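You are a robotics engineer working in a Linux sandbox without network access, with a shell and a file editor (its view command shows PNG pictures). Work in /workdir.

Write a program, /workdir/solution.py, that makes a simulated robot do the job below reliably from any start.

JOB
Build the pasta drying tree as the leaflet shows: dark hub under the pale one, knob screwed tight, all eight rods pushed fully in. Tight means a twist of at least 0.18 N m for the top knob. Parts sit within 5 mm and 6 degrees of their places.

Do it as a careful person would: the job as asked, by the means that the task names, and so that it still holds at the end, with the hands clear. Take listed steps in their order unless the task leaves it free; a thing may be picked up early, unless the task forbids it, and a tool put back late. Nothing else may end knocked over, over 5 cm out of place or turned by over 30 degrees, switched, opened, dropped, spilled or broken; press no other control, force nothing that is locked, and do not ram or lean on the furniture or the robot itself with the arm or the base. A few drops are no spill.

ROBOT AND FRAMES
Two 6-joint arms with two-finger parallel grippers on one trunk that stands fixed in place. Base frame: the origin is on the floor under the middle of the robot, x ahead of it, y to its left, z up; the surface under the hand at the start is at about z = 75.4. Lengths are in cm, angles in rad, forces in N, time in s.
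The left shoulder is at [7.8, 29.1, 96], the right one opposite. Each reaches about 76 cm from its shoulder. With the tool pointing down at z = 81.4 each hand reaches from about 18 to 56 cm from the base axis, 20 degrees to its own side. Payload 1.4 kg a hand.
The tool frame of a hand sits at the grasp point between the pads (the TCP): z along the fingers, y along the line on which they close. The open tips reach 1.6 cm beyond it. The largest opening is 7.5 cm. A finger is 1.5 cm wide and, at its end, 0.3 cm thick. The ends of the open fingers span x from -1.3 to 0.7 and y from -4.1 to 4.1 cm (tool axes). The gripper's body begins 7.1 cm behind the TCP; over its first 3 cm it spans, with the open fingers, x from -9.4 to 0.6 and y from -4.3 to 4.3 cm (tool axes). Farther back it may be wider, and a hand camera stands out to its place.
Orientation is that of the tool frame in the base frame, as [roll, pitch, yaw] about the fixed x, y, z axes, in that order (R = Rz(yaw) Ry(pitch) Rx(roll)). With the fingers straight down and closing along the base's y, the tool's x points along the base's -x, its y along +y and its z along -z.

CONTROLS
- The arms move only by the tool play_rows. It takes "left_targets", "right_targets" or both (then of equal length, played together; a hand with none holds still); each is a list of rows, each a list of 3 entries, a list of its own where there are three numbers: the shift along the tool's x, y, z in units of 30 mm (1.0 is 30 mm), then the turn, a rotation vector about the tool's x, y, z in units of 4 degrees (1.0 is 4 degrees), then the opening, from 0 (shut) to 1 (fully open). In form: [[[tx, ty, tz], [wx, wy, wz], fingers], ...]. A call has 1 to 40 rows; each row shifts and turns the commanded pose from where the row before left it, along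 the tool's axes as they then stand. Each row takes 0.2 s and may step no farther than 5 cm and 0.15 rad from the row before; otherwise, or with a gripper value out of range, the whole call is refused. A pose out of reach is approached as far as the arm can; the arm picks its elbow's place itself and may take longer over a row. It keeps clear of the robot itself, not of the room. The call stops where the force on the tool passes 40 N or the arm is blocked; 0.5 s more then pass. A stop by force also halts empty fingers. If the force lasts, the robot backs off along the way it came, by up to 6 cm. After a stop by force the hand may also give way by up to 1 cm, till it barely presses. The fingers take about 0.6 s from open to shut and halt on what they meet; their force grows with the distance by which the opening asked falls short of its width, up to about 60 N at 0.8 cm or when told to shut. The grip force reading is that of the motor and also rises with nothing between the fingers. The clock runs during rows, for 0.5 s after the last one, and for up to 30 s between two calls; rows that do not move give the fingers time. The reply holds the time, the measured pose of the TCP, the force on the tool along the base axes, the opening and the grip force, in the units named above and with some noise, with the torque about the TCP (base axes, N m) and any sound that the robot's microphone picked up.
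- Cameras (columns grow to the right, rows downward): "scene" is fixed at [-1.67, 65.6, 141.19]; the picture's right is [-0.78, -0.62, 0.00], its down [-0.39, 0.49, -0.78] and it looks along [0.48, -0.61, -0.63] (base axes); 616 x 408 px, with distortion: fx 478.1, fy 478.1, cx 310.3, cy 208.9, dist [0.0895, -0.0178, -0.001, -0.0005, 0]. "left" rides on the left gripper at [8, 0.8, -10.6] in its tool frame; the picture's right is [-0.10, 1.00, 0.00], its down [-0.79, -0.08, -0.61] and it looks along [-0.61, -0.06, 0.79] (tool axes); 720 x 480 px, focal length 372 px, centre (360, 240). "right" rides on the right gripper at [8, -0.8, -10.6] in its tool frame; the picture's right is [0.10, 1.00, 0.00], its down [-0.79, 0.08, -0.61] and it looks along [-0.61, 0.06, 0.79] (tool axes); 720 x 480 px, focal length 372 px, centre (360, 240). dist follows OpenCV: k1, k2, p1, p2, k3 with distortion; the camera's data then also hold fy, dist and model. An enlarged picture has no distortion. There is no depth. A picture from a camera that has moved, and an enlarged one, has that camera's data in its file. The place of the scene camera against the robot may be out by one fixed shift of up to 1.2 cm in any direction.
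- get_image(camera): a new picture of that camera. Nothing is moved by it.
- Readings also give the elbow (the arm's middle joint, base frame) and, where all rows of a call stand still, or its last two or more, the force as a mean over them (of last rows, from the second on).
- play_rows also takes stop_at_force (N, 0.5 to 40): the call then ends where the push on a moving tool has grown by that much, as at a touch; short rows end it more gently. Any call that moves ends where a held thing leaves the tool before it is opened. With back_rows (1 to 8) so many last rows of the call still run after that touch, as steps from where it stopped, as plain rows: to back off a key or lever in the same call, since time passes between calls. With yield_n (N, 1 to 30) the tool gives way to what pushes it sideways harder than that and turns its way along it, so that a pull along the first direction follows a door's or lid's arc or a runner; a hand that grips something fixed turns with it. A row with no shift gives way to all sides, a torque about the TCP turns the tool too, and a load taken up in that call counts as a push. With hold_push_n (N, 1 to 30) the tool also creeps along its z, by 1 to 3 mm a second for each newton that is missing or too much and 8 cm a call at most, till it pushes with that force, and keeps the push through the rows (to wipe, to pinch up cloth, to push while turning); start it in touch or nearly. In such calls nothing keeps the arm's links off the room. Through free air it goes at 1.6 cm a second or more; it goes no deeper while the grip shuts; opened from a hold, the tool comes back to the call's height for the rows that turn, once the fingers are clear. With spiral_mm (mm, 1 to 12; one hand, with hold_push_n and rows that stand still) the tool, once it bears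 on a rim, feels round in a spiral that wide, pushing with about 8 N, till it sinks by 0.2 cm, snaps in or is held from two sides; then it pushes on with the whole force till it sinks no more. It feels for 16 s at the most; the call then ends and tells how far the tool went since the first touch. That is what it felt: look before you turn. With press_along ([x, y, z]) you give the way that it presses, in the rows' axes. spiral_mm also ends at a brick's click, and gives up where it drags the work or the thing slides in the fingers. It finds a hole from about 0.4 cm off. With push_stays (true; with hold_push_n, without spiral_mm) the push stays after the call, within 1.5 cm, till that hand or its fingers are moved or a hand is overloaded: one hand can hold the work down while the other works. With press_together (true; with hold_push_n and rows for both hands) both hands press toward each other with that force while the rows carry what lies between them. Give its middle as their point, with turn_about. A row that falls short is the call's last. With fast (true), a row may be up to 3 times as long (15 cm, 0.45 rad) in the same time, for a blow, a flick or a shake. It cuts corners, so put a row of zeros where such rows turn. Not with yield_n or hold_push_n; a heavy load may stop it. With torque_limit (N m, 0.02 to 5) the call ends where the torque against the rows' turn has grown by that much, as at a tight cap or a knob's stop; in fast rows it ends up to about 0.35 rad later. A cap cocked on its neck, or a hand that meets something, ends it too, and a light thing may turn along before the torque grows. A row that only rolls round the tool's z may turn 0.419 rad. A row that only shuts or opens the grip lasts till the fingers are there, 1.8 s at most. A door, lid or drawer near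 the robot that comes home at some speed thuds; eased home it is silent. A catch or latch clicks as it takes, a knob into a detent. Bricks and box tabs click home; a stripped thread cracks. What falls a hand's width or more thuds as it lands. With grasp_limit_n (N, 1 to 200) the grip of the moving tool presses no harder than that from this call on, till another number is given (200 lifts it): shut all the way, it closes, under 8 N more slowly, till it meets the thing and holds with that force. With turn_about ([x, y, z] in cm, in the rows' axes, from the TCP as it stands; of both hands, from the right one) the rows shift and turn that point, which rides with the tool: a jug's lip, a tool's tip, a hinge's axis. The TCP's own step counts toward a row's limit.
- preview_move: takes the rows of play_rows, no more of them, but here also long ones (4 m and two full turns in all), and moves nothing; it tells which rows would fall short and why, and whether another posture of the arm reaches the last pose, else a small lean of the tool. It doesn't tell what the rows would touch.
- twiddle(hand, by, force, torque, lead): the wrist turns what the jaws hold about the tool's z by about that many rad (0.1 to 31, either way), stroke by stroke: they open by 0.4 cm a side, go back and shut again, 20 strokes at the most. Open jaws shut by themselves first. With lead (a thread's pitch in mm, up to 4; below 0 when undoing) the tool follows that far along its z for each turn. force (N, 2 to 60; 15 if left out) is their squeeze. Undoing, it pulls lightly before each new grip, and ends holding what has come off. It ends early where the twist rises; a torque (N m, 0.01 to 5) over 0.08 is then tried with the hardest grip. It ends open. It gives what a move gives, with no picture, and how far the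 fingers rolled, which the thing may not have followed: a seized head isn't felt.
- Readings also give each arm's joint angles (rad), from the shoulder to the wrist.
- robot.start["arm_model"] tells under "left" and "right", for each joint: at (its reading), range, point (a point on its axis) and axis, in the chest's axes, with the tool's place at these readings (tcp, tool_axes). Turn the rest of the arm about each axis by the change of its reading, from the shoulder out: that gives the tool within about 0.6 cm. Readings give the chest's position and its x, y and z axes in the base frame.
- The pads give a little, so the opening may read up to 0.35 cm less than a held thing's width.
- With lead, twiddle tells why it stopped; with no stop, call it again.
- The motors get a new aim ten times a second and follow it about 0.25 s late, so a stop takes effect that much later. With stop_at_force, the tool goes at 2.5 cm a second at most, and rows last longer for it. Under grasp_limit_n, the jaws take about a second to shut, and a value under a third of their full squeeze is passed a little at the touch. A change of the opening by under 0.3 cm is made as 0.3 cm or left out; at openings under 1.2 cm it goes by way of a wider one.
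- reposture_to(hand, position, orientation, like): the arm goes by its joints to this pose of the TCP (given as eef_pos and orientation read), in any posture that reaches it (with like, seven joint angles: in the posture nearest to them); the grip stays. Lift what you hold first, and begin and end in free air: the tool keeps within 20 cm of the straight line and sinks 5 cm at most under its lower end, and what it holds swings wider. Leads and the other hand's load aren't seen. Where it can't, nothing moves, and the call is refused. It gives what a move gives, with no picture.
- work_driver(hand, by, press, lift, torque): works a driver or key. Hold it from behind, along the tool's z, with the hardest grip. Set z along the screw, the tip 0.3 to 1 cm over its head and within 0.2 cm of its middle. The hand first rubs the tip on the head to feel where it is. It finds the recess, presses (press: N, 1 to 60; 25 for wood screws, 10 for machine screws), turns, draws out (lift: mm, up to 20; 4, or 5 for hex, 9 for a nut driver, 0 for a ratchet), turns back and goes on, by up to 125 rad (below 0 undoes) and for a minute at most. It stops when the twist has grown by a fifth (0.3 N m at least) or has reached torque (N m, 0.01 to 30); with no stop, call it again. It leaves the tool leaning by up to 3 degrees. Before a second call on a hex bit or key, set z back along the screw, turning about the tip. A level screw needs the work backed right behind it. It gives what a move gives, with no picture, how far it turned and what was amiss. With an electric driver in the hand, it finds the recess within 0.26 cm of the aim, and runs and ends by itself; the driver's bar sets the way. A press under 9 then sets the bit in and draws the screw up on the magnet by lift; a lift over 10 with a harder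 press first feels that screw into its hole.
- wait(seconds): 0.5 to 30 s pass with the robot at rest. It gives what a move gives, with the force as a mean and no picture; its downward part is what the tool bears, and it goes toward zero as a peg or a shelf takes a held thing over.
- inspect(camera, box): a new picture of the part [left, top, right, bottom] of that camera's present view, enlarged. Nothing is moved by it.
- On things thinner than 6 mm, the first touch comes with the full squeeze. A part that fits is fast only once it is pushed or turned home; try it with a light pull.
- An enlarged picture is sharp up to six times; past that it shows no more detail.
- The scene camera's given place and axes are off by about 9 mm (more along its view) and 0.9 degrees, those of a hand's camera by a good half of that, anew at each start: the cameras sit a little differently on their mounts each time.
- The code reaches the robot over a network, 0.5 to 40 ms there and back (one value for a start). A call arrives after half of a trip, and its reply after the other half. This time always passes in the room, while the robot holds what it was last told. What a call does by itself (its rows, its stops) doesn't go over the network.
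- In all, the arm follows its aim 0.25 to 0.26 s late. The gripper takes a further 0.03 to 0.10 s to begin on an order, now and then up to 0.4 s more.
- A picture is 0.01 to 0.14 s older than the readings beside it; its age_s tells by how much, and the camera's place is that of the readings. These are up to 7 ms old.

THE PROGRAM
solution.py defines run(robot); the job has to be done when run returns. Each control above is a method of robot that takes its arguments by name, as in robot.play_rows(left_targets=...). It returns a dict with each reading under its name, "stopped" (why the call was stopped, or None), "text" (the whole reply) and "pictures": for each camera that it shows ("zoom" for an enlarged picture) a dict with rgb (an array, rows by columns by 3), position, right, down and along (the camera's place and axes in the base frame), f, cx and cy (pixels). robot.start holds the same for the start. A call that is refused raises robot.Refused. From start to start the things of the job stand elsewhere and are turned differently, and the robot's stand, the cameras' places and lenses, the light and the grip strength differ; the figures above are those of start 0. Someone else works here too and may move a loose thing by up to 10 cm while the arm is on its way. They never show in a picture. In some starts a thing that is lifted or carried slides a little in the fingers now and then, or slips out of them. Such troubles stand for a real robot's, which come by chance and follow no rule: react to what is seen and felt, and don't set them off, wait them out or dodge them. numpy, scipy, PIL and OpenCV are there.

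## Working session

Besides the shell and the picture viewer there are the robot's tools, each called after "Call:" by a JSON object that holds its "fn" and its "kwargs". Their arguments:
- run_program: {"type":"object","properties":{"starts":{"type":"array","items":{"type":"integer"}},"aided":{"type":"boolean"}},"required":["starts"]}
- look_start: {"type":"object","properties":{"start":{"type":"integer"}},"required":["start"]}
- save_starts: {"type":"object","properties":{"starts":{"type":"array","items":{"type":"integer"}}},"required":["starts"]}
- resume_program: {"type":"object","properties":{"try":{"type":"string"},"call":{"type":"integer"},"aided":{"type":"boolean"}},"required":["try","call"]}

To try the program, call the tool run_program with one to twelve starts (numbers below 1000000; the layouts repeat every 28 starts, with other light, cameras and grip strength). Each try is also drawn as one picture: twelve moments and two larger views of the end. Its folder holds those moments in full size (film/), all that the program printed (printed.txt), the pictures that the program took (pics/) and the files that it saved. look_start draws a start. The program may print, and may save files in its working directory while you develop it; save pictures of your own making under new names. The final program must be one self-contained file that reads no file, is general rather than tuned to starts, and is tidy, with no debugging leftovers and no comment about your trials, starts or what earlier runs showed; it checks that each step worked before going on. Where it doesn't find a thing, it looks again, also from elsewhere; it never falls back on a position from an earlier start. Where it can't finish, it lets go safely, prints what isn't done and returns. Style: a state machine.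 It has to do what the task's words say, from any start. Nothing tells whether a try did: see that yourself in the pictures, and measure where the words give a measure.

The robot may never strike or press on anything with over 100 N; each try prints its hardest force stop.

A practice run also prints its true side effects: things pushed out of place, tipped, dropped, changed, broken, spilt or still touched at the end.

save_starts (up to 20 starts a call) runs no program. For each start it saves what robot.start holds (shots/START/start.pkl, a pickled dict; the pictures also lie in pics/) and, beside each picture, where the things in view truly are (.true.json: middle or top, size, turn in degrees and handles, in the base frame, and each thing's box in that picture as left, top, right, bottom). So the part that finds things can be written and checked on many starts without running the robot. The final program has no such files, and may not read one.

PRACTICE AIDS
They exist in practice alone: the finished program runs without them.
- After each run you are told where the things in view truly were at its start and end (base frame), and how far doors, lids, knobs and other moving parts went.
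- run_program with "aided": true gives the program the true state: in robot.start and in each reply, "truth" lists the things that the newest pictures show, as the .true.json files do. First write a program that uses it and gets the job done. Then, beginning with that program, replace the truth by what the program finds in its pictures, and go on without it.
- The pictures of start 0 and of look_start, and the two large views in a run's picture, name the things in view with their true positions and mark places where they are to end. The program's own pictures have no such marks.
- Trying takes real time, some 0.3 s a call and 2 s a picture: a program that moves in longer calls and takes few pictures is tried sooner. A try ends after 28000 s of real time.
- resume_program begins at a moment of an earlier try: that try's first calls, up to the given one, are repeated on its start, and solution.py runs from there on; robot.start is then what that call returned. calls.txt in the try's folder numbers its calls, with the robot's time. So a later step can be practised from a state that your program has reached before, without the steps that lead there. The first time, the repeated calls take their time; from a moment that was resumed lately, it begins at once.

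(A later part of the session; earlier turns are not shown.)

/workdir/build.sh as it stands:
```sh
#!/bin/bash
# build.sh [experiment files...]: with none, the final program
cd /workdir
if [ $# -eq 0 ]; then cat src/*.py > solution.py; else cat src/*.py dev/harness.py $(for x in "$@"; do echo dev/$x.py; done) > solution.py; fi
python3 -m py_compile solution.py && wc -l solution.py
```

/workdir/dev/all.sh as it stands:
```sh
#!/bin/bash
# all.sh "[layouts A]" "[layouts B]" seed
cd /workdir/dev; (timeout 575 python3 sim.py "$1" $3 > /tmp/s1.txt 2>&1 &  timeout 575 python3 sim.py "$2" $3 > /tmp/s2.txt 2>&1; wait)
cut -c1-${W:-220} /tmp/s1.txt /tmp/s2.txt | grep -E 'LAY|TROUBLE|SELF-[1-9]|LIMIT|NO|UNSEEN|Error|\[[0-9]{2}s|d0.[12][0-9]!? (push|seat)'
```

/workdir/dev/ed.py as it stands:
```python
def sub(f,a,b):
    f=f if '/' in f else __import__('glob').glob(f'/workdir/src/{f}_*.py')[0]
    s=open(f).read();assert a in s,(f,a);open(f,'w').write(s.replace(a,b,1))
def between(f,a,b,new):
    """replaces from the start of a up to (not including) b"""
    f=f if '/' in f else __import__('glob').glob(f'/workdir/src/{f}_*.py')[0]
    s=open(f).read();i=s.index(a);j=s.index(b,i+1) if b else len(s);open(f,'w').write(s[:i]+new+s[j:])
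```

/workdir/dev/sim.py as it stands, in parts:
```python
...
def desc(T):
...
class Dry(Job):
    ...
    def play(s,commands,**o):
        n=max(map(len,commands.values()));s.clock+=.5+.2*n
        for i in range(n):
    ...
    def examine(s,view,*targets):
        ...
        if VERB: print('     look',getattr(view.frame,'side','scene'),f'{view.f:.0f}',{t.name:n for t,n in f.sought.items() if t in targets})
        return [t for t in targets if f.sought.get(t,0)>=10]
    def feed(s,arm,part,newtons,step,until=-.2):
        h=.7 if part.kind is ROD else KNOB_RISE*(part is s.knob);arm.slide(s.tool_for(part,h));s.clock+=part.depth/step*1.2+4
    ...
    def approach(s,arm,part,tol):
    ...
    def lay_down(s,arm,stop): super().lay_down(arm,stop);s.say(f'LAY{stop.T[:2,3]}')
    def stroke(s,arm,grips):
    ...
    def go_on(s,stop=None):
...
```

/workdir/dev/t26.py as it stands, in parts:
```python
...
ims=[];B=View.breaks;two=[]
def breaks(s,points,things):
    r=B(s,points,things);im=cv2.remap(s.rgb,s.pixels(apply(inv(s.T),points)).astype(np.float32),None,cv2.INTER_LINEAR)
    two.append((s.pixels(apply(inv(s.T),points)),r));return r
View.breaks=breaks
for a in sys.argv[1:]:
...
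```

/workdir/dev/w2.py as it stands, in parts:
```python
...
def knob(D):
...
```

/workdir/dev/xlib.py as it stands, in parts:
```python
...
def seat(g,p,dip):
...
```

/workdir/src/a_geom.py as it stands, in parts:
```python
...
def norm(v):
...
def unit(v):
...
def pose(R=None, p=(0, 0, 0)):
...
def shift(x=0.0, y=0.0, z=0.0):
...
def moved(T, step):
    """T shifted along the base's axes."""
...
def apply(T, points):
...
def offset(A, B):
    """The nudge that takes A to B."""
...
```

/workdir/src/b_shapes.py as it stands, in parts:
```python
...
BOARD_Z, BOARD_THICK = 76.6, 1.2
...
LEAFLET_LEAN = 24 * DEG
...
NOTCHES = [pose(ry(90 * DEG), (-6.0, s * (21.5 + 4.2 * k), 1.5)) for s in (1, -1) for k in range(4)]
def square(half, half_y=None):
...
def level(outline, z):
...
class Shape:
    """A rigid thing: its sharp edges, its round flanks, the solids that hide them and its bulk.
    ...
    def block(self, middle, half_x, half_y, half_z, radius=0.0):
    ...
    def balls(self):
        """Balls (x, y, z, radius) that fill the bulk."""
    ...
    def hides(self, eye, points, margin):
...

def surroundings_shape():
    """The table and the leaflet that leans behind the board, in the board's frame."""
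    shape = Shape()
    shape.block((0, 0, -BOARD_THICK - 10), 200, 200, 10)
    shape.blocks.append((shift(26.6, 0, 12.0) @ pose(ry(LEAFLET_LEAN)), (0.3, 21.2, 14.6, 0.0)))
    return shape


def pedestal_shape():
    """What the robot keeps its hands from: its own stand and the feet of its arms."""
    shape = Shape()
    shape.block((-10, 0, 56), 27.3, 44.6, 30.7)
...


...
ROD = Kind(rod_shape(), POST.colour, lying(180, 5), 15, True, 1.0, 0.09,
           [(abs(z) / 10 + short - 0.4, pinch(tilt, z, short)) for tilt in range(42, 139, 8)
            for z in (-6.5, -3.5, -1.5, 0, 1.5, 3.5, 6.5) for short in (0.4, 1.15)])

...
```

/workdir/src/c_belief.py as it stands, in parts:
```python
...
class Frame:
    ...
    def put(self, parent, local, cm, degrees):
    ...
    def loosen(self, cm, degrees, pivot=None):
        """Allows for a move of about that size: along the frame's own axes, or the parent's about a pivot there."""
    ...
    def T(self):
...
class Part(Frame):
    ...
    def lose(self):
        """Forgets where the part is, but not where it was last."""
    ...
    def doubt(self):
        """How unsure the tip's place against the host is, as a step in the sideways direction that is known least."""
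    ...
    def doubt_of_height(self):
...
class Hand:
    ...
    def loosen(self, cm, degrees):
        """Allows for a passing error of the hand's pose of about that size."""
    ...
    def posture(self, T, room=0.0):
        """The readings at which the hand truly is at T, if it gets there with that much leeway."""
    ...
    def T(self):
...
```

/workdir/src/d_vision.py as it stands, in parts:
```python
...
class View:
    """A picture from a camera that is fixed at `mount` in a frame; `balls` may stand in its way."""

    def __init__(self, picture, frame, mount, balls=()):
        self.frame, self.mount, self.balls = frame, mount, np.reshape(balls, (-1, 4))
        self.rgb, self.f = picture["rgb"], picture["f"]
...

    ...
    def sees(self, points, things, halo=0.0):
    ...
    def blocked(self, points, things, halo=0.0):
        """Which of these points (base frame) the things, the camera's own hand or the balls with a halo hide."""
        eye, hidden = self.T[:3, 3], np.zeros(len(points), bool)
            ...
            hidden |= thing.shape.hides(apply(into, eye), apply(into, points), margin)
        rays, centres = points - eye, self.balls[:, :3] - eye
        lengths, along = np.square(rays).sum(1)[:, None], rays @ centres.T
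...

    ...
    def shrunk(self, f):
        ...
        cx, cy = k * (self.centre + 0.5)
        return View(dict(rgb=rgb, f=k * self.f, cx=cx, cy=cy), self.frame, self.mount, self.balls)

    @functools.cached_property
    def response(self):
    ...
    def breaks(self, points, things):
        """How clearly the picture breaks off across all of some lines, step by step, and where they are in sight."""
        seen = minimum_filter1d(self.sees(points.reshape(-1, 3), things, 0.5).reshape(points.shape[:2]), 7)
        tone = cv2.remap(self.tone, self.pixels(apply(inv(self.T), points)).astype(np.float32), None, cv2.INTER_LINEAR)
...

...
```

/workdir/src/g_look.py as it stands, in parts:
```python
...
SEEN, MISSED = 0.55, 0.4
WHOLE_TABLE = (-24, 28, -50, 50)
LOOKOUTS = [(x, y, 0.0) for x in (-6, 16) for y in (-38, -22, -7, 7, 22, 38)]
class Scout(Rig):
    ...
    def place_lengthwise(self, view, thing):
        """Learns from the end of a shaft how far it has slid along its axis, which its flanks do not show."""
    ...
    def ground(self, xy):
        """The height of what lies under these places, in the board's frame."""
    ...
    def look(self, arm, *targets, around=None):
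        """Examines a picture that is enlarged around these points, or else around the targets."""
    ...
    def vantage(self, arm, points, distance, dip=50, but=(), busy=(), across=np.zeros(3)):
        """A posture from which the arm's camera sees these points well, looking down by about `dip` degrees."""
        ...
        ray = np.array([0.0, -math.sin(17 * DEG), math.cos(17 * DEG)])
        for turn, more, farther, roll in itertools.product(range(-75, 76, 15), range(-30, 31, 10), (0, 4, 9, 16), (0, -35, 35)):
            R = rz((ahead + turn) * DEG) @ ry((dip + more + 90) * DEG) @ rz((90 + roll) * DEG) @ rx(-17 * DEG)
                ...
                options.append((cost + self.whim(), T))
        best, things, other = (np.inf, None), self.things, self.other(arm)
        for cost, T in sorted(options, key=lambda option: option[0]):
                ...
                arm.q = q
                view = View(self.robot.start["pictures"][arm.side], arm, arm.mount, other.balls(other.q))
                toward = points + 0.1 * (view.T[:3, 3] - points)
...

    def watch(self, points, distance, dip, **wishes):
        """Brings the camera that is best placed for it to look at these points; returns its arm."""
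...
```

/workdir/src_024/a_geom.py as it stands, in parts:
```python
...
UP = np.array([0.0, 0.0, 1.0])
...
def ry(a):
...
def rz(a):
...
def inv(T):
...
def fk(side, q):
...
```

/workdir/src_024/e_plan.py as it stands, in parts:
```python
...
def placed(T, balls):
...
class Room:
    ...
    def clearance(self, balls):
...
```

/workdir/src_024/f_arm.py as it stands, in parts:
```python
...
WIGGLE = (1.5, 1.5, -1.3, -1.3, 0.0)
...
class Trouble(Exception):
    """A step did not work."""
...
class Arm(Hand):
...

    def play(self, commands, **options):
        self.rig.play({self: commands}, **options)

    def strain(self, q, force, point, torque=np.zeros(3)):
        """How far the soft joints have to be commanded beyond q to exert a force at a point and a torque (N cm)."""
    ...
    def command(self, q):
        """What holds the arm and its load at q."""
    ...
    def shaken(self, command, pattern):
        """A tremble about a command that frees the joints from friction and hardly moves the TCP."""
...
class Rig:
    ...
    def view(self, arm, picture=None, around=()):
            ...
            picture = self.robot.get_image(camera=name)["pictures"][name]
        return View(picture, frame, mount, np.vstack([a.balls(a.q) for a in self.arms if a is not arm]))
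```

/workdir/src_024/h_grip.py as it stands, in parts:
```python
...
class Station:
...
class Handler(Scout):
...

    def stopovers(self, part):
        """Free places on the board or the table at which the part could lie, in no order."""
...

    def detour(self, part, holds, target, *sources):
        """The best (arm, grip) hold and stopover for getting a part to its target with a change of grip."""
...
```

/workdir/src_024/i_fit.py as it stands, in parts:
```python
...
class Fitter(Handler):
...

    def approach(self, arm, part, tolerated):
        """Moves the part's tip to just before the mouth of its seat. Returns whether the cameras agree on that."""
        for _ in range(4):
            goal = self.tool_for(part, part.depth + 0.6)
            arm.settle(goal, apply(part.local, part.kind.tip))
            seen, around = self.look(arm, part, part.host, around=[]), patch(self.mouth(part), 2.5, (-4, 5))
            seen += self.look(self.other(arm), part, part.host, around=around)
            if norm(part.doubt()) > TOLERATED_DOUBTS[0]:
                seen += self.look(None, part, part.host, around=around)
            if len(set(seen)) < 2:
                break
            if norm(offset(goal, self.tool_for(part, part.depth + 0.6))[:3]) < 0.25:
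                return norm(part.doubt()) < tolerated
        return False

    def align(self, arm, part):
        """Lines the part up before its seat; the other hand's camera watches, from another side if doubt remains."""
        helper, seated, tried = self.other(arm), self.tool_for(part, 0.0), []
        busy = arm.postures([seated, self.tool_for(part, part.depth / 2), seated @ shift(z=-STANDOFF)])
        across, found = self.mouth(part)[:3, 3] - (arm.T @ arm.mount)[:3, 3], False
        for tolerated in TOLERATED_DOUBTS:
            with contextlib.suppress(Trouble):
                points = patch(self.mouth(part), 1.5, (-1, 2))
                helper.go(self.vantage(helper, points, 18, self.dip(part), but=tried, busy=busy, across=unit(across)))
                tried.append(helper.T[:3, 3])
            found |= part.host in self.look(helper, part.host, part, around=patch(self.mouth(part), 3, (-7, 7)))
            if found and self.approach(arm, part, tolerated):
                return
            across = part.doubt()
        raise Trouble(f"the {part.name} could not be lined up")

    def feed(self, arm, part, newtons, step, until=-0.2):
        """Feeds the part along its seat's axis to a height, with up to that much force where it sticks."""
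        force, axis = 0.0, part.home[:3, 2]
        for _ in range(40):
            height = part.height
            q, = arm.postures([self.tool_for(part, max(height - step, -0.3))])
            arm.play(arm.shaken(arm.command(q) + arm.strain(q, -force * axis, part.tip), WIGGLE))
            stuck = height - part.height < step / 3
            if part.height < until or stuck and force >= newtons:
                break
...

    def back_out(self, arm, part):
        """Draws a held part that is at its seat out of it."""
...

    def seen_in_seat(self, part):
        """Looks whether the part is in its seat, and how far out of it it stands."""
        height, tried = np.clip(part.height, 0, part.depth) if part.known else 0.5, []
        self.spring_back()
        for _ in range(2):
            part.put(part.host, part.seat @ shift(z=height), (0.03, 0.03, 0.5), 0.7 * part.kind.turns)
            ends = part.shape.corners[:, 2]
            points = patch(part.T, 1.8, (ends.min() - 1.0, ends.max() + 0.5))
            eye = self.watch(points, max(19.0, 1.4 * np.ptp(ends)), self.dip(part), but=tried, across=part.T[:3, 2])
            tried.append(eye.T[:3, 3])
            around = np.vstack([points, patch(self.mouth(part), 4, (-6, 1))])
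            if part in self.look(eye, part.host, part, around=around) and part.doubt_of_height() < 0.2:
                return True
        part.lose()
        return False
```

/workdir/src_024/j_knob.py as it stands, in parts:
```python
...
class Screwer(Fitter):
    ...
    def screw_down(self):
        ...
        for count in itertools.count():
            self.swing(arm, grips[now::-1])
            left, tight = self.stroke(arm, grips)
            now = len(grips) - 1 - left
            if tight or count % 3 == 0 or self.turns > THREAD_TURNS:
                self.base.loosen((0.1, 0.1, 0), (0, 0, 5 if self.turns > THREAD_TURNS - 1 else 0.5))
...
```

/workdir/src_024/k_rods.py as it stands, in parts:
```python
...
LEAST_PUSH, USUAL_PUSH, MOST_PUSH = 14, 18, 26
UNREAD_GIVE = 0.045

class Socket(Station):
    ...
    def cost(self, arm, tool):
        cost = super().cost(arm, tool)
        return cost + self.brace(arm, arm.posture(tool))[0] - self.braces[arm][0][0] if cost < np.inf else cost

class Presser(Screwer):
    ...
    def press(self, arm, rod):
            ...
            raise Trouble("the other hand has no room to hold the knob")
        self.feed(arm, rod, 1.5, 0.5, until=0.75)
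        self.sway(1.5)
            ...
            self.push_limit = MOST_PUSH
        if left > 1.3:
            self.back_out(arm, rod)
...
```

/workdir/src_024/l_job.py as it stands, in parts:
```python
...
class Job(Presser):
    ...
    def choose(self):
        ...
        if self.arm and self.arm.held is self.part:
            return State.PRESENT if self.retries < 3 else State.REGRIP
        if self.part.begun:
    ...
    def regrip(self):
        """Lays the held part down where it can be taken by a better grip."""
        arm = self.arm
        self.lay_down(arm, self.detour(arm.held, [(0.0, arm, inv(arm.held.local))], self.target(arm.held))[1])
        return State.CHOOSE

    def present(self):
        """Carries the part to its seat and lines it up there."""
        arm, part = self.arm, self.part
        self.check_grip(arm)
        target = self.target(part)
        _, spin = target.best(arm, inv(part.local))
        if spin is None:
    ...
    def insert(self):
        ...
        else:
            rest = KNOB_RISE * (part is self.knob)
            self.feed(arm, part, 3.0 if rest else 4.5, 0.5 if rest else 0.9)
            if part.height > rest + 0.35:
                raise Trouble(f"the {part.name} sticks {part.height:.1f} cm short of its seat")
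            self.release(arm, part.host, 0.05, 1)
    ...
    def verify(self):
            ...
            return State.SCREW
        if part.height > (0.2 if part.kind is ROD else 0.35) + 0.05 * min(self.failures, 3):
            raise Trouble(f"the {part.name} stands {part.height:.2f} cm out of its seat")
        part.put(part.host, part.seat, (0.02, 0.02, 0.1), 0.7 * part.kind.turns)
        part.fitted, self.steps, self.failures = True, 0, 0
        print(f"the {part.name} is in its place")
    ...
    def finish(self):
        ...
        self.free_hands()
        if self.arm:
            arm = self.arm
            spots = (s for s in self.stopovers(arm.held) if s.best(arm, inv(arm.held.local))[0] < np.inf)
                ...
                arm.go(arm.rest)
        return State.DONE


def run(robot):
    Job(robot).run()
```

View /tmp/a.jpg

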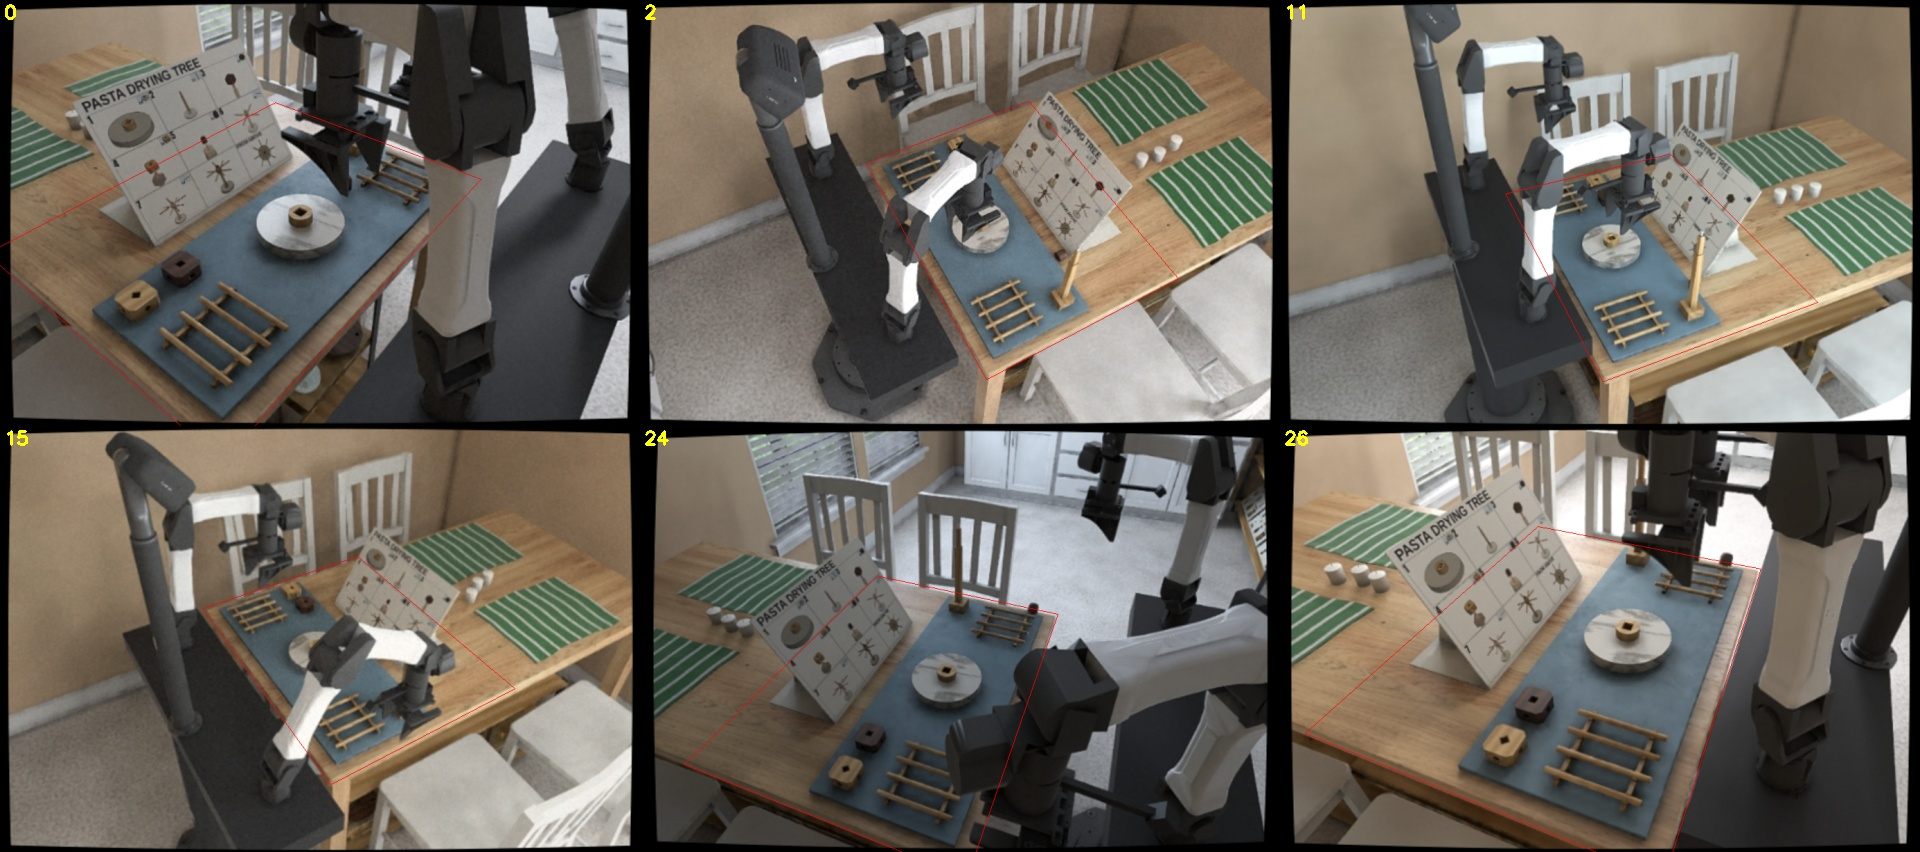

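```bash
cd /workdir/dev && python3 - <<'E'
from ed import *
# surroundings
between('b',"def surroundings_shape","def pedestal_shape",'''def surroundings_shape():
    """The table, the chairs at its sides and the leaflet that leans behind the board, in the board's frame."""
    shape = Shape()
    shape.block((79.5, 0, -BOARD_THICK - 20), 100, 46, 20)
    for y in (-86, 86):
        shape.block((79.5, y, 0), 100, 20, 25)
    shape.blocks.append((shift(26.6, 0, 12.0) @ pose(ry(LEAFLET_LEAN)), (0.3, 21.2, 14.6, 0.0)))
    return shape


''')
sub('b',"for short in (0.4, 1.15)]","for short in (0.4, 1.3)]")
sub('g',"WHOLE_TABLE = (-24, 28, -50, 50)","WHOLE_TABLE = (-20, 30, -45, 45)")
# hands as occluders
sub('d','''in a frame; `balls` may stand in its way."""

    def __init__(self, picture, frame, mount, balls=()):
        self.frame, self.mount, self.balls = frame, mount, np.reshape(balls, (-1, 4))''','''in a frame; the arms may stand in its way."""

    def __init__(self, picture, frame, mount, arms=()):
        self.frame, self.mount, self.arms = frame, mount, arms
        self.balls = np.vstack([np.zeros((0, 4))] + [arm.balls(arm.q) for arm in arms if arm is not frame])''')
between('d','''        """Which of these points (base frame) the things,''',"        rays, centres",'''        """Which of these points (base frame) the things or the arms hide; other arms count with a halo."""
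        eye, hidden = self.T[:3, 3], np.zeros(len(points), bool)
        for thing in (*self.arms, *things):
            into = inv(thing.T)
            margin = 0.12 + halo * (thing is not self.frame) if thing in self.arms else -0.02
            hidden |= thing.shape.hides(apply(into, eye), apply(into, points), margin)
''')
sub('d',"self.frame, self.mount, self.balls)\n\n    @functools","self.frame, self.mount, self.arms)\n\n    @functools")
sub('d',"things, 0.5).reshape","things, 0.35).reshape")
sub('f',"return View(picture, frame, mount, np.vstack([a.balls(a.q) for a in self.arms if a is not arm]))","return View(picture, frame, mount, self.arms)")
sub('g',"arm, arm.mount, other.balls(other.q))","arm, arm.mount, self.arms)")
sub('g',"best, things, other = (np.inf, None), self.things, self.other(arm)","best, things = (np.inf, None), self.things")
# long rows
sub('f','''    def play(self, commands, **options):
        """Plays each arm's list of commanded postures, one a row."""
''','''    def spaced(self, commands):
        """The same commands, with more between them where a row would be too long."""
        tracks = {arm: np.array([arm.aimed, *postures]) for arm, postures in commands.items()}
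        steps = np.array([[offset(fk(arm.side, a), fk(arm.side, b)) for a, b in zip(track, track[1:])]
                          for arm, track in tracks.items()])
        counts = np.maximum(norm(steps[..., :3]) / 4.5, norm(steps[..., 3:]) / 0.145).max(0).astype(int) + 1
        return {arm: [a + (b - a) * (k + 1) / n for a, b, n in zip(track, track[1:], counts) for k in range(n)]
                for arm, track in tracks.items()}

    def play(self, commands, **options):
        """Plays each arm's list of commanded postures, one a row."""
        commands = self.spaced(commands)
''')
# stopovers
between('h',"    def stopovers(self, part):","    def detour(",'''    def stopovers(self, part, drop=0.0):
        """Free places at which the part could lie, in no order: on the board, or for a rod on the racks."""
        room, board = self.clutter(part), moved(self.board.T, drop * UP)
        for notch in self.rng.permutation(NOTCHES) if part.kind is ROD else ():
            if room.clearance(placed(self.board.T @ moved(notch, 1.5 * UP), part.shape.balls) + (0, 0, 0, 1.3)) > 0:
                yield Resting(self, part, board @ notch, 2.0 * UP)
        for _ in range(600):
            R = part.kind.rests[self.rng.integers(len(part.kind.rests))]
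            xy = (self.rng.uniform(-15, 5), self.rng.uniform(-36, 36))
            local = pose(R, (*xy, np.ptp(part.shape.corners @ R[2]) / 2) - R @ part.kind.middle)
            under = self.ground((apply(local, part.shape.corners)[:, None, :2] + square(0.5)).reshape(-1, 2))
            wide = level(level(placed(local, part.shape.balls)[:, :2], 2.6), 2.5)
            if not under.any() and room.clearance(placed(self.board.T, wide)) > 0:
                yield Resting(self, part, board @ local, 2.0 * UP)

''')
sub('k','''        cost = super().cost(arm, tool)
''','''        cost = super().cost(arm, tool) if norm(apply(inv(self.T), tool[:3, 3])[:2]) < DEEPEST_MISS else np.inf
''')
sub('k',"UNREAD_GIVE = 0.045","UNREAD_GIVE, FINGERTIP_GRIP = 0.045, 1.05")
sub('k',"DEEPEST_MISS","FINGERTIP_GRIP")
# aligning
between('i',"    def approach(self","    def back_out(",'''    def approach(self, arm, part, tolerated):
        """Moves the part's tip to just before the mouth of its seat. Returns whether the cameras agree on that."""
        for _ in range(4):
            goal = self.tool_for(part, part.depth + 0.6)
            arm.settle(goal, apply(part.local, part.kind.tip))
            own, around = self.look(arm, part, part.host, around=[]), patch(self.mouth(part), 2.5, (-4, 5))
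            seen = self.look(self.other(arm), part, part.host, around=around)
            if norm(part.doubt()) > TOLERATED_DOUBTS[0] or part not in seen:
                seen += self.look(None, part, part.host, around=around)
            if part not in seen + own * (tolerated == TOLERATED_DOUBTS[-1]) or part.host not in seen + own:
                break
            if norm(offset(goal, self.tool_for(part, part.depth + 0.6))[:3]) < 0.25:
                return norm(part.doubt()) < tolerated
        return False

    def align(self, arm, part):
        """Lines the part up before its seat; the other hand's camera watches, from another side if doubt remains."""
        helper, seated, tried = self.other(arm), self.tool_for(part, 0.0), []
        busy = arm.postures([seated, self.tool_for(part, part.depth / 2), seated @ shift(z=-STANDOFF)])
        across, found = self.mouth(part)[:3, 3] - (arm.T @ arm.mount)[:3, 3], False
        for tolerated in TOLERATED_DOUBTS:
            with contextlib.suppress(Trouble):
                points = patch(self.mouth(part), 1.5, (-1, 2))
                helper.go(self.vantage(helper, points, 18, self.dip(part), but=tried, busy=busy, across=unit(across)))
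                tried.append(helper.T[:3, 3])
            part.loosen((0.08, 0.02, 0.08), (0.2, 0.2 if part.shape.shaft else 3.0, 0.2), np.zeros(3))
            found |= part.host in self.look(helper, part.host, part, around=patch(self.mouth(part), 3, (-7, 7)))
            if found and part.doubt_of_height() < 3.5 * tolerated and self.approach(arm, part, tolerated):
                return
            across = part.doubt() if part.doubt_of_height() < 3.5 * tolerated else part.T[:3, 2]
        raise Trouble(f"the {part.name} could not be lined up")

    def feed(self, arm, part, newtons, step, bottom, until=-0.2):
        """Feeds the part along its seat's axis with up to that much force; caught above the bottom, it feels round."""
        force, probes, aside, home = 0.0, 0, np.zeros(3), part.home
        for _ in range(40):
            height, probe = part.height, 0.3 * (force > 1.5) * (part.height > bottom) * rz(2.4 * probes)[:, 0]
            aside = 0.6 * (aside - (1, 1, 0) * (apply(inv(home), part.tip) - part.kind.tip)).clip(-0.7, 0.7)
            q, = arm.postures([moved(self.tool_for(part, max(height - step, -0.3)), home[:3, :3] @ (aside + probe))])
            arm.play(arm.shaken(arm.command(q) + arm.strain(q, -force * home[:3, 2], part.tip), WIGGLE))
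            stuck, probes = height - part.height < step / 3, probes + probe.any()
            if part.height < until or stuck and force >= newtons and (not probe.any() or probes > 6):
                break
            force = min(newtons, force + 1.5) if stuck else max(0.0, force - 1.5)
        arm.play([arm.command(arm.q)])

''')
between('i',"        height, tried = np.clip(part.height","            ends = part",'''        height, tried = np.clip(part.height, 0, part.depth) if part.known else 0.5, []
        self.spring_back()
        for play in (1.0, 2.0, 2.0)[:2 + part.known]:
            part.put(part.host, part.seat @ shift(z=height), (0.03, 0.03, 0.5), 0.5 * part.kind.turns)
            if part.kind is ROD:
                part.loosen(0, play, apply(part.seat, part.kind.tip))
''')
sub('i',"max(19.0, 1.4 * np.ptp(ends))","max(19.0, 1.25 * np.ptp(ends))")
sub('k',"self.feed(arm, rod, 1.5, 0.5, until=0.75)","self.feed(arm, rod, 1.5, 0.5, rod.depth, until=0.75)")
sub('k',"if left > 1.3:","if left > 1.2:")
sub('l','''            rest = KNOB_RISE * (part is self.knob)
            self.feed(arm, part, 3.0 if rest else 4.5, 0.5 if rest else 0.9)
            if part.height > rest + 0.35:
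''','''            newtons, step, bottom = (3.0, 0.5, KNOB_RISE + 0.35) if part is self.knob else (4.5, 0.9, 0.6)
            self.feed(arm, part, newtons, step, bottom)
            if part.height > bottom + 0.8 * (part is not self.knob):
''')
sub('l',"(0.2 if part.kind is ROD else 0.35) + 0.05 * min(self.failures, 3)","0.33 + 0.05 * min(self.failures, 3)")
sub('l',"        part.put(part.host, part.seat, (0.02, 0.02, 0.1), 0.7 * part.kind.turns)\n","        part.put(part.host, part.local @ shift(z=-part.height), (0.04, 0.04, 0.1), 0.7 * part.kind.turns)\n")
sub('l',"State.PRESENT if self.retries < 3 else State.REGRIP","State.REGRIP if self.retries % 4 == 3 else State.PRESENT")
between('l',"        if self.arm:\n            arm = self.arm","        return State.DONE\n\n\ndef run",'''        arm = self.arm
        for drop in (0.0, 1.5, 4.0) if arm else ():
            spots = (s for s in self.stopovers(arm.held, drop) if s.best(arm, inv(arm.held.local))[0] < np.inf)
            for stopover in itertools.islice(spots, 3):
                with contextlib.suppress(Trouble):
                    self.lay_down(arm, stopover)
                if not arm.held:
                    arm.go(arm.rest)
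                    return State.DONE
''')
# knob sweeps
sub('j','''            self.swing(arm, grips[now::-1])
            left, tight = self.stroke(arm, grips)
            now = len(grips) - 1 - left
''','''            reached = [k for k, grip in enumerate(grips) if arm.posture(self.knob.T @ grip, 0.03) is not None]
            first, last = min(reached + [now]), max(reached + [now])
            self.swing(arm, grips[first:now + 1][::-1])
            left, tight = self.stroke(arm, grips[first:last + 1])
            now = last - left
''')
sub('./sim.py',"def feed(s,arm,part,newtons,step,until=-.2)","def feed(s,arm,part,newtons,step,bottom,until=-.2)")
sub('./sim.py',"        n=max(map(len,commands.values()));","        commands=s.spaced(commands);n=max(map(len,commands.values()));")
sub('./sim.py',"        return [t for t in targets if f.sought.get(t,0)>=10]","        seen=[t for t in targets if f.sought.get(t,0)>=10]\n        for t in seen: s.place_lengthwise(view,t)\n        return seen")
sub('./sim.py',"VERB=","def breaks(s,points,things):\n    seen=minimum_filter1d(s.sees(points.reshape(-1,3),things,.35).reshape(points.shape[:2]),7).sum(0)>=3;return seen*(SLIPS==0)*1.,seen\nView.breaks=breaks\nVERB=")
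E
cd /workdir && ./build.sh xj && dev/all.sh "[24,27,16,0,8]" "[2,26,11,15,17]" 1
```

```text
2406 solution.py
 dark h take l az0t42r0 LAY[ 44.39 -11.53] take l az0t69r0 d0.04 seat1 0.05 [3s]
 pale h take l az0t42r0 LAY[48.21 -7.31] take l az10t63r0 d0.04 seat1 0.04 [2s]
ValueError: matmul: Input operand 0 does not have enough dimensions (has 0, gufunc core with signature (n?,k),(k,m?)->(n?,m?) requires 1)
 dark h take l az-0t42r0 LAY[41.49  1.62] take l az50t48r0 d0.04 seat1 0.04 [2s]
 pale h take l az-0t36r0 LAY[47.69 23.53] take l az-20t54r0 d0.04 seat1 0.04 [2s]
 knob   take r az18t41r23 LAY[42.19 -6.87] take r az171t0r111 d0.04 seat1 0.04 screw l 18 az38t70r0 seat1 0.04 [4s]
ValueError: matmul: Input operand 0 does not have enough dimensions (has 0, gufunc core with signature (n?,k),(k,m?)->(n?,m?) requires 1)
 dark h take l az-0t42r0 LAY[41.49  1.62] take l az50t48r0 d0.04 seat1 0.04 [2s]
 pale h take l az-0t42r0 LAY[53.55 23.13] take l az-60t45r0 d0.04 seat1 0.04 [1s]
 knob   take r az-15t48r0 LAY[43.86 25.  ] take l az-45t54r0 d0.04 seat1 0.04 screw l 17 az38t70r0 seat1 0.04 [6s]
 rod 3    45 take l az-56t0r-56 d0.10 push l az-45t60r-90 z0 hold az54t91r0 seat1 0.15 [4s]
ValueError: matmul: Input operand 0 does not have enough dimensions (has 0, gufunc core with signature (n?,k),(k,m?)->(n?,m?) requires 1)
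 post   clear4.9 take r az-0t76r0 d0.11 seat1 0.09 [2s]
 rod 2    90 take l az-0t48r0 d0.10 push l az-49t81r79 z0 hold az72t91r0 seat1 0.07 [6s]
LAYOUT 0 [48.0, 8.0] RECOVER  take r az180t8r-180 d0.10 push r az53t75r92 z2 hold az-42t82r0 seat3NO TROUBLE(VERIFY: the rod 7 is not in its seat) seat1 0.17 TROUBLE(VERIFY: the rod 7 stands 0.50 cm out of its seat) take
 rod 5   -90 take r az-125t0r-125 d0.13! d0.12 push r az-0t75r90 z0 hold az-72t82r0 seat1 0.09 [6s]
LAYOUT 8 [38.0, -2.0] FINISH  troubles 0 clock 1074 pics 128 cpu 46
 dark h take l az0t42r0 LAY[ 36.57 -22.14] take r az80t42r0 d0.04 seat1 0.05 [6s]
 knob   take r az-0t42r0 LAY[ 33.07 -15.83] take r az-60t6r-180 d0.04 seat1 0.04 screw r 18 az95t52r0 seat1 0.04 [4s]
ValueError: matmul: Input operand 0 does not have enough dimensions (has 0, gufunc core with signature (n?,k),(k,m?)->(n?,m?) requires 1)
LAYOUT 26 [38.0, 3.0] FINISH  troubles 0 clock 1075 pics 122 cpu 46
 post   clear9.0 take r az0t76r0 d0.06 TROUBLE(INSERT: no camera has a place to look from) TROUBLE(GRASP: no clear way for the right arm) take r az-0t68r0 seat1 0.10 [4s]
 rod 1     0 take l az-0t8r0 d0.13! d0.11 push l az-81t61r-85 z-0 hold az12t82r0 seat1 0.14 [5s]
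 rod 2    90 take l az-180t8r-180 d0.14! d0.12 push l az-8t75r-92 z0 hold az60t64r0 seat1 0.07 [6s]
ValueError: matmul: Input operand 0 does not have enough dimensions (has 0, gufunc core with signature (n?,k),(k,m?)->(n?,m?) requires 1)
 post   clear4.2 take r az-0t76r0 d0.10 seat1 0.11 [2s]
 rod 2    90 take l az-180t8r-180 d0.21! d0.18! d0.17 push l az-11t45r-98 z2 hold az72t91r0 seat1 0.09 [6s]
LAYOUT 15 [43.0, 13.0] FINISH  troubles 0 clock 1081 pics 128 cpu 45
 rod 2    90 take l az43t0r43 d0.15! d0.10 push l az0t75r-90 z0 hold az72t73r0 seat1 0.07 [6s]
LAYOUT 17 [43.0, 3.0] FINISH  troubles 0 clock 1065 pics 125 cpu 44
```

```bash
cd /workdir/dev && grep -B12 -m1 ValueError /tmp/s1.txt | cut -c1-170; grep "LAYOUT 0" /tmp/s1.txt | cut -c1-600; grep -B3 "LAYOUT 0" /tmp/s1.txt | head -3 | cut -c1-200
```

```text
    ~~~~~~~~~^^^^^^
  File "/workdir/src/g_look.py", line 234, in seek
    if self.spot(view, part, not_at=wrong, bar=0.5):
       ~~~~~~~~~^^^^^^^^^^^^^^^^^^^^^^^^^^^^^^^^^^^
  File "/workdir/dev/sim.py", line 54, in spot
    s.set_down(part,part.local);ok=s.examine(view,part)
                    ^^^^^^^^^^
  File "/workdir/src/c_belief.py", line 55, in local
    return nudge(self.anchor, self.belief.x[self.slot])
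  File "/workdir/src/a_geom.py", line 87, in nudge
    return T @ pose(rot(d[3:]), d[:3])
           ~~^~~~~~~~~~~~~~~~~~~~~~~~~
ValueError: matmul: Input operand 0 does not have enough dimensions (has 0, gufunc core with signature (n?,k),(k,m?)->(n?,m?) requires 1)
LAYOUT 0 [48.0, 8.0] RECOVER  take r az180t8r-180 d0.10 push r az53t75r92 z2 hold az-42t82r0 seat3NO TROUBLE(VERIFY: the rod 7 is not in its seat) seat1 0.17 TROUBLE(VERIFY: the rod 7 stands 0.50 cm out of its seat) take r az62t76r94 push r az61t76r94 z0 hold az-36t73r0 seat3NO TROUBLE(VERIFY: the rod 7 is not in its seat) seat1 0.17 TROUBLE(VERIFY: the rod 7 stands 0.50 cm out of its seat) take r az53t90r90 push r az53t90r90 z4 hold az-48t91r0 seat3NO TROUBLE(VERIFY: the rod 7 is not in its seat) seat1 0.17 TROUBLE(VERIFY: the rod 7 stands 0.50 cm out of its seat) take r az69t90r90 push r az6
 rod 5   -90 take r az-0t48r0 d0.11! d0.08 push r az49t80r-79 z0 hold az-60t64r0 seat1 0.08 [6s]
 rod 6   180 take r az-0t40r0 d0.05 push r az46t67r70 z0 hold az-42t73r0 seat1 0.07 [6s]
 rod 3    45 take l az-0t8r0 d0.05 push l az-36t61r-85 z-0 hold az60t91r0 seat1 0.16 [4s]
```

```bash
cd /workdir/dev && python3 - <<'E'
from ed import *
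between('i',"    def seen_in_seat(self, part):","\n\n# ---" if False else None,'''    def seen_in_seat(self, part):
        """Looks whether the part is in its seat, and how far out of it it stands."""
        height, tried, seen = np.clip(part.height, 0, part.depth) if part.known else 0.5, [], False
        ends = part.shape.corners[:, 2]
        self.spring_back()
        for play in (1.0, 2.0, 2.0):
            if not seen:
                part.put(part.host, part.seat @ shift(z=height), (0.03, 0.03, 0.5), 0.5 * part.kind.turns)
                part.loosen(0, play * (part.kind is ROD), apply(part.seat, part.kind.tip))
            eye, points = None, patch(part.T, 1.8, (ends.min() - 1.0, ends.max() + 0.5))
            with contextlib.suppress(Trouble):
                eye = self.watch(points, max(19.0, 1.25 * np.ptp(ends)), self.dip(part), but=tried, across=part.T[:3, 2])
                tried.append(eye.T[:3, 3])
            seen |= part in self.look(eye, part.host, part, around=np.vstack([points, patch(self.mouth(part), 4, (-6, 1))]))
            if seen and part.doubt_of_height() < 0.2:
                break
        if not seen:
            part.lose()
        return seen


''')
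E
tail -n 5 ../src/i_fit.py; head -n 3 ../src/j_knob.py; cd /workdir; ./build.sh xj; dev/all.sh "[24,27,16,0,3,5]" "[2,11,1,4,20,21]" 2
```

```text
        if not seen:
            part.lose()
        return seen


# ---------------------------------------------------------------- screwing the knob down

TIGHT = 0.3
2408 solution.py
 dark h take l az-0t42r0 LAY[ 45.   -11.26] TROUBLE(GRASP: no clear way for the left arm) take l az-10t78r0 d0.05 seat1 0.05 [6s]
 pale h take l az-0t42r0 LAY[48.48 17.4 ] take l az-10t60r0 d0.04 seat1 0.04 [3s]
 rod 2    90 take l az0t48r0 d0.10 push l az-49t80r79 z0 hold az60t91r0 seat1 0.11 [4s]
 rod 6   180 take r az0t48r0 d0.05 push r az41t80r79 z0 hold az-30t73r0 SELF-1.0 SELF-1.1 seat1 0.07 [4s]
LAYOUT 24 (58, 3) RECOVER  take l az-0t16r0 TROUBLE(PRESENT: the rod 3 could not be lined up) LAY[51.  28.7] take l az-0t16r0 TROUBLE(PRESENT: the rod 3 could not be lined up) LAY[51.  28.7] take l az-146t0r-146 TROUBLE(
 dark h take l az-0t42r0 LAY[44.86 24.78] take l az60t48r0 d0.04 seat1 0.04 [1s]
 pale h take l az-0t42r0 LAY[40.87 16.95] TROUBLE(GRASP: no clear way for the right arm) take r az20t66r0 d0.04 seat1 0.04 [6s]
 knob   take r az18t41r23 LAY[41.7  -2.61] take r az69t0r99 d0.04 seat1 0.04 screw l 18 az38t70r0 seat1 0.04 [4s]
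 rod 2    90 take l az0t48r0 d0.10 push l az-49t80r79 z0 hold az66t91r0 seat1 0.08 [5s]
LAYOUT 27 [53.0, 8.0] FINISH  troubles 1 clock 1155 pics 139 cpu 47
 dark h take l az-0t42r0 LAY[44.72 19.5 ] take l az20t54r0 d0.04 seat1 0.04 [1s]
 pale h take l az-0t42r0 LAY[42.8  -7.32] take l az-30t54r0 d0.04 seat1 0.04 [2s]
 knob   take r az-15t48r0 LAY[40.14  4.78] take r az15t66r0 d0.04 seat1 0.04 screw l 17 az38t70r0 seat1 0.04 [4s]
LAYOUT 16 [53.0, 8.0] FINISH  troubles 0 clock 1184 pics 146 cpu 45
 post   clear4.9 take r az-0t76r0 d0.11 seat1 0.09 [2s]
LAYOUT 0 [48.0, 8.0] FINISH  troubles 0 clock 1093 pics 131 cpu 42
 dark h take l az0t42r0 LAY[ 36.57 -22.14] take r az80t42r0 d0.04 seat1 0.05 [5s]
 rod 8  -135 take r az0t32r0 d0.04 push r az68t35r27 z-1 hold az-66t91r0 SELF-1.1 SELF-1.0 SELF-0.9 SELF-1.1 SELF-1.0 SELF-0.9 SELF-1.0 seat1 0.07 [5s]
LAYOUT 3 [43.0, -7.0] FINISH  troubles 0 clock 1096 pics 122 cpu 49
 dark h take l az-0t42r0 LAY[ 36.57 -22.14] take r az80t42r0 d0.04 seat1 0.05 [7s]
LAYOUT 5 [43.0, -7.0] FINISH  troubles 0 clock 1110 pics 129 cpu 58
 dark h take l az0t42r0 LAY[ 36.57 -22.14] take r az80t42r0 d0.04 seat1 0.05 [5s]
 knob   take r az-0t42r0 LAY[ 39.03 -21.34] take r az48t0r48 d0.04 seat1 0.04 screw r 18 az95t58r0 seat1 0.04 [4s]
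LAYOUT 2 [43.0, -7.0] FINISH  troubles 0 clock 1127 pics 128 cpu 50
 rod 1     0 take l az0t8r0 d0.13! d0.11 push l az-81t61r-85 z-0 hold az24t73r0 seat1 0.16 [4s]
 rod 5   -90 take r az-180t8r-180 d0.21! d0.12 push r az9t60r95 z2 hold az-72t91r0 seat1 0.10 [6s]
 rod 4   135 take l az-146t0r-146 LAY[31.  18.7] take r az0t8r-180 d0.05 push r az36t60r-95 z0 hold az-90t64r0 SELF-0.9 SELF-1.2 SELF-1.0 SELF-1.1 seat1 0.07 [43s]
LAYOUT 11 [38.0, -7.0] RECOVER  take r az-180t8r-180 TROUBLE(REGRIP: no clear way for the right arm) troubles 8 clock 1074 pics 137 cpu 173
 dark h take l az0t27r0 LAY[50.63 16.41] take l az30t45r0 d0.04 seat1 0.05 [1s]
 rod 6   180 take r az-0t48r0 d0.05 push r az38t70r67 z0 hold az-36t73r0 SELF-1.0 seat1 0.08 [6s]
LAYOUT 1 [48.0, 3.0] FINISH  troubles 0 clock 1110 pics 127 cpu 51
 knob   take r az-0t30r0 LAY[ 27.11 -11.37] take l az-60t42r0 d0.05 seat1 0.04 screw l 18 az18t58r0 seat1 0.04 [5s]
 rod 1     0 take l az0t8r0 d0.13! d0.11 push l az-81t60r-85 z1 hold az12t91r0 seat1 0.16 [5s]
LAYOUT 4 [38.0, -2.0] FINISH  troubles 0 clock 1118 pics 132 cpu 52
 rod 2    90 take l az147t0r147 d0.10 push l az0t90r90 z0 hold az78t64r0 seat1 0.08 [7s]
LAYOUT 20 [43.0, 8.0] FINISH  troubles 0 clock 1077 pics 122 cpu 50
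LAYOUT 21 [48.0, 13.0] FINISH  troubles 0 clock 1083 pics 124 cpu 47
```

```bash
cd /workdir/dev && grep -B6 "LAYOUT 24" /tmp/s1.txt | cut -c1-330 | tail -n 3;  grep -B8 "LAYOUT 11" /tmp/s2.txt | cut -c1-200; cat > t28.py <<'E'
from sim import *
import sim
n,seed,name=int(sys.argv[1]),int(sys.argv[2]),sys.argv[3]
sim.out=lambda *a:None
g=Dry(n,seed);g.go_on(lambda s,st:st is State.PRESENT and s.part.name==name)
L=Dry.look
def look(s,arm,*t,around=None):
    r=L(s,arm,*t,around=around);p=s.part
    print(arm and arm.side,[x.name for x in r],f'{p.doubt_of_height():.2f} {norm(p.doubt()):.2f}',apply(inv(p.T),(arm.T@arm.mount)[:3,3]) if arm else '');return r
Dry.look=look
try: g.present()
except Trouble as e: print(e)
print(desc(g.arm.T),g.arm.side,g.part.home[:3,2])
E
python3 t28.py 24 2 "rod 3"
```

```text
 rod 5   -90 take r az0t48r0 d0.04 push r az48t90r-90 z0 hold az-42t55r0 seat1 0.08 [5s]
 rod 6   180 take r az0t48r0 d0.05 push r az41t80r79 z0 hold az-30t73r0 SELF-1.0 SELF-1.1 seat1 0.07 [4s]
LAYOUT 24 (58, 3) RECOVER  take l az-0t16r0 TROUBLE(PRESENT: the rod 3 could not be lined up) LAY[51.  28.7] take l az-0t16r0 TROUBLE(PRESENT: the rod 3 could not be lined up) LAY[51.  28.7] take l az-146t0r-146 TROUBLE(PRESENT: the rod 3 could not be lined up) troubles 8 clock 943 pics 145 cpu 42
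 knob   take r az-30t48r0 d0.04 seat1 0.04 screw l 18 az13t64r0 seat1 0.04 [3s]
 rod 1     0 take l az0t8r0 d0.13! d0.11 push l az-81t61r-85 z-0 hold az24t73r0 seat1 0.16 [4s]
 rod 2    90 take l az0t8r0 d0.08 push l az-8t90r90 z0 hold az60t82r0 seat1 0.07 [5s]
 rod 5   -90 take r az-180t8r-180 d0.21! d0.12 push r az9t60r95 z2 hold az-72t91r0 seat1 0.10 [6s]
 rod 6   180 take r az0t8r0 d0.06 push r az80t60r85 z2 hold az-96t55r0 seat1 0.07 [5s]
 rod 3    45 take l az-148t0r-148 d0.08 push l az-45t60r-90 z0 hold az60t82r0 seat2 0.09 [5s]
 rod 7   -45 take r az126t0r126 d0.05 push r az45t60r90 z0 hold az-54t91r0 seat1 0.14 [4s]
 rod 4   135 take l az-146t0r-146 LAY[31.  18.7] take r az0t8r-180 d0.05 push r az36t60r-95 z0 hold az-90t64r0 SELF-0.9 SELF-1.2 SELF-1.0 SELF-1.1 seat1 0.07 [43s]
LAYOUT 11 [38.0, -7.0] RECOVER  take r az-180t8r-180 TROUBLE(REGRIP: no clear way for the right arm) troubles 8 clock 1074 pics 137 cpu 173
left ['rod 3'] 0.75 0.24 [ -8.41   0.77 -10.69]
left ['rod 3'] 0.90 0.30 [ -3.54   7.67 -10.69]
right ['pale hub'] 0.91 0.30 [ -3.     6.7  -69.38]
right ['pale hub'] 0.91 0.31 [ -3.     6.7  -69.38]
right ['pale hub'] 0.91 0.32 [ -3.     6.7  -69.38]
the rod 3 could not be lined up
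az-27t61r-81 left [0.71 0.71 0.  ]
```

```bash
cd /workdir/dev && python3 - <<'E'
from ed import *
sub('g',"range(-75, 76, 15), range(-30, 31, 10)","range(-75, 76, 15), range(-50, 31, 10)")
sub('i','''            found |= part.host in self.look(helper, part.host, part, around=patch(self.mouth(part), 3, (-7, 7)))
            if found and part.doubt_of_height() < 3.5 * tolerated and self.approach(arm, part, tolerated):
                return
            across = part.doubt() if part.doubt_of_height() < 3.5 * tolerated else part.T[:3, 2]
''','''            for eye in (helper, None):
                found |= part.host in self.look(eye, part.host, part, around=patch(self.mouth(part), 3, (-7, 7)))
                ready = found and (part.doubt_of_height() < 0.35 or tolerated == TOLERATED_DOUBTS[-1])
                if ready:
                    break
            if ready and self.approach(arm, part, tolerated):
                return
            across = part.doubt() if ready else part.T[:3, 2]
''')
E
cat > t29.py <<'E'
from sim import *
import sim
n,seed,k=int(sys.argv[1]),int(sys.argv[2]),int(sys.argv[3])
sim.out=lambda *a:None
g=Dry(n,seed);g.go_on(lambda s,st:st is State.LOCATE and sum(r.fitted for r in s.rods)==k)
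p=g.part;t=g.target(p);src=g.source(p);print(p.name,p.home[:3,2],[len(b) for b in t.braces.values()],p.T[:3,3])
for arm in g.arms:
    for (c,grip),(tilt,z,short) in zip(p.kind.grips,itertools.product(range(42,139,8),(-6.5,-3.5,-1.5,0,1.5,3.5,6.5),(.4,1.3))):
        if short>1: continue
        c,spin=t.best(arm,grip)
        if c<np.inf: print(arm.side[0],tilt,z,f'{c:.1f}',desc(t.T@spin@grip),f'src {src.best(arm,grip)[0]:.1f}',end=' | ')
print();print([ (a.side,sum(t.least(a,gr)<np.inf for _,gr in p.kind.grips)) for a in g.arms])
E
(python3 t29.py 11 2 7 > /tmp/s1.txt & python3 t29.py 11 2 6 > /tmp/s2.txt; wait); cat /tmp/s1.txt /tmp/s2.txt | cut -c1-900
```

```text
rod 8 [-0.71 -0.71  0.  ] [75, 73] [ 31.  -41.1  78.1]
l 66 -1.5 4.3 az-20t76r96 src inf | l 66 0 3.8 az-20t76r96 src inf | l 66 1.5 4.1 az-20t76r96 src inf | l 74 0 3.7 az-28t76r94 src inf | l 74 1.5 3.9 az-28t76r94 src inf | l 74 3.5 3.9 az-29t90r90 src inf | l 82 0 4.0 az-36t60r95 src inf | l 82 1.5 3.9 az-37t75r92 src inf | l 82 3.5 3.5 az-37t75r92 src inf | l 82 6.5 3.7 az-37t90r90 src inf | l 90 0 3.4 az-45t60r90 src inf | l 90 1.5 3.9 az-45t75r90 src inf | l 90 3.5 3.8 az-45t60r90 src inf | l 90 6.5 3.4 az-45t75r90 src inf | l 98 -6.5 4.6 az-36t60r-85 src inf | l 98 -3.5 3.8 az-36t60r-85 src inf | l 98 -1.5 3.8 az-54t60r85 src inf | l 98 0 3.3 az-54t60r85 src inf | l 98 1.5 3.4 az-54t60r85 src inf | l 98 3.5 3.6 az-54t60r85 src inf | l 106 -1.5 3.6 az-63t61r81 src inf | l 106 0 3.3 az-63t61r81 src inf | l 106 1.5 3.2 az-63t61r81 src inf | l 106 3.5 3.3 az-63t61r81 src inf | l 114 0 3.4 az-72t63r77 src inf | l 114 1.5 3.2 az-72t63r77 s
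[('left', np.int64(182)), ('right', np.int64(103))]
rod 4 [-0.71  0.71  0.  ] [91, 73] [31.  27.1 78.1]
l 42 -3.5 2.7 az-87t90r90 src inf | l 42 -1.5 2.2 az-87t90r90 src inf | l 42 0 2.3 az-87t90r90 src inf | l 42 1.5 2.5 az-87t90r90 src inf | l 42 3.5 3.0 az-86t80r101 src inf | l 106 -6.5 3.7 az-113t47r-75 src inf | l 106 -3.5 3.5 az-105t34r-64 src inf | l 114 -6.5 2.7 az-103t50r-68 src inf | l 114 -3.5 2.7 az-108t63r-77 src inf | l 114 -1.5 2.6 az-103t50r-68 src inf | l 114 0 2.6 az-108t63r-77 src inf | l 114 1.5 2.9 az-108t63r-77 src inf | l 122 -6.5 2.5 az-94t53r-62 src inf | l 122 -3.5 2.5 az-94t53r-62 src inf | l 122 -1.5 2.5 az-94t53r-62 src inf | l 122 0 2.5 az-94t53r-62 src inf | l 122 1.5 2.7 az-99t65r-73 src inf | l 122 3.5 3.3 az-99t65r-73 src inf | l 130 -6.5 2.4 az-85t57r-57 src inf | l 130 -3.5 2.4 az-91t67r-70 src inf | l 130 -1.5 2.4 az-91t67r-70 src inf | l 130 0 2.3 az-91t67r-70 src inf | l 130 1.5 2.5 az-91t67r-70 src inf | l 130 3.5 3.1 az-91t67r-70 src inf | l 138 -6.
[('left', np.int64(99)), ('right', np.int64(180))]
```

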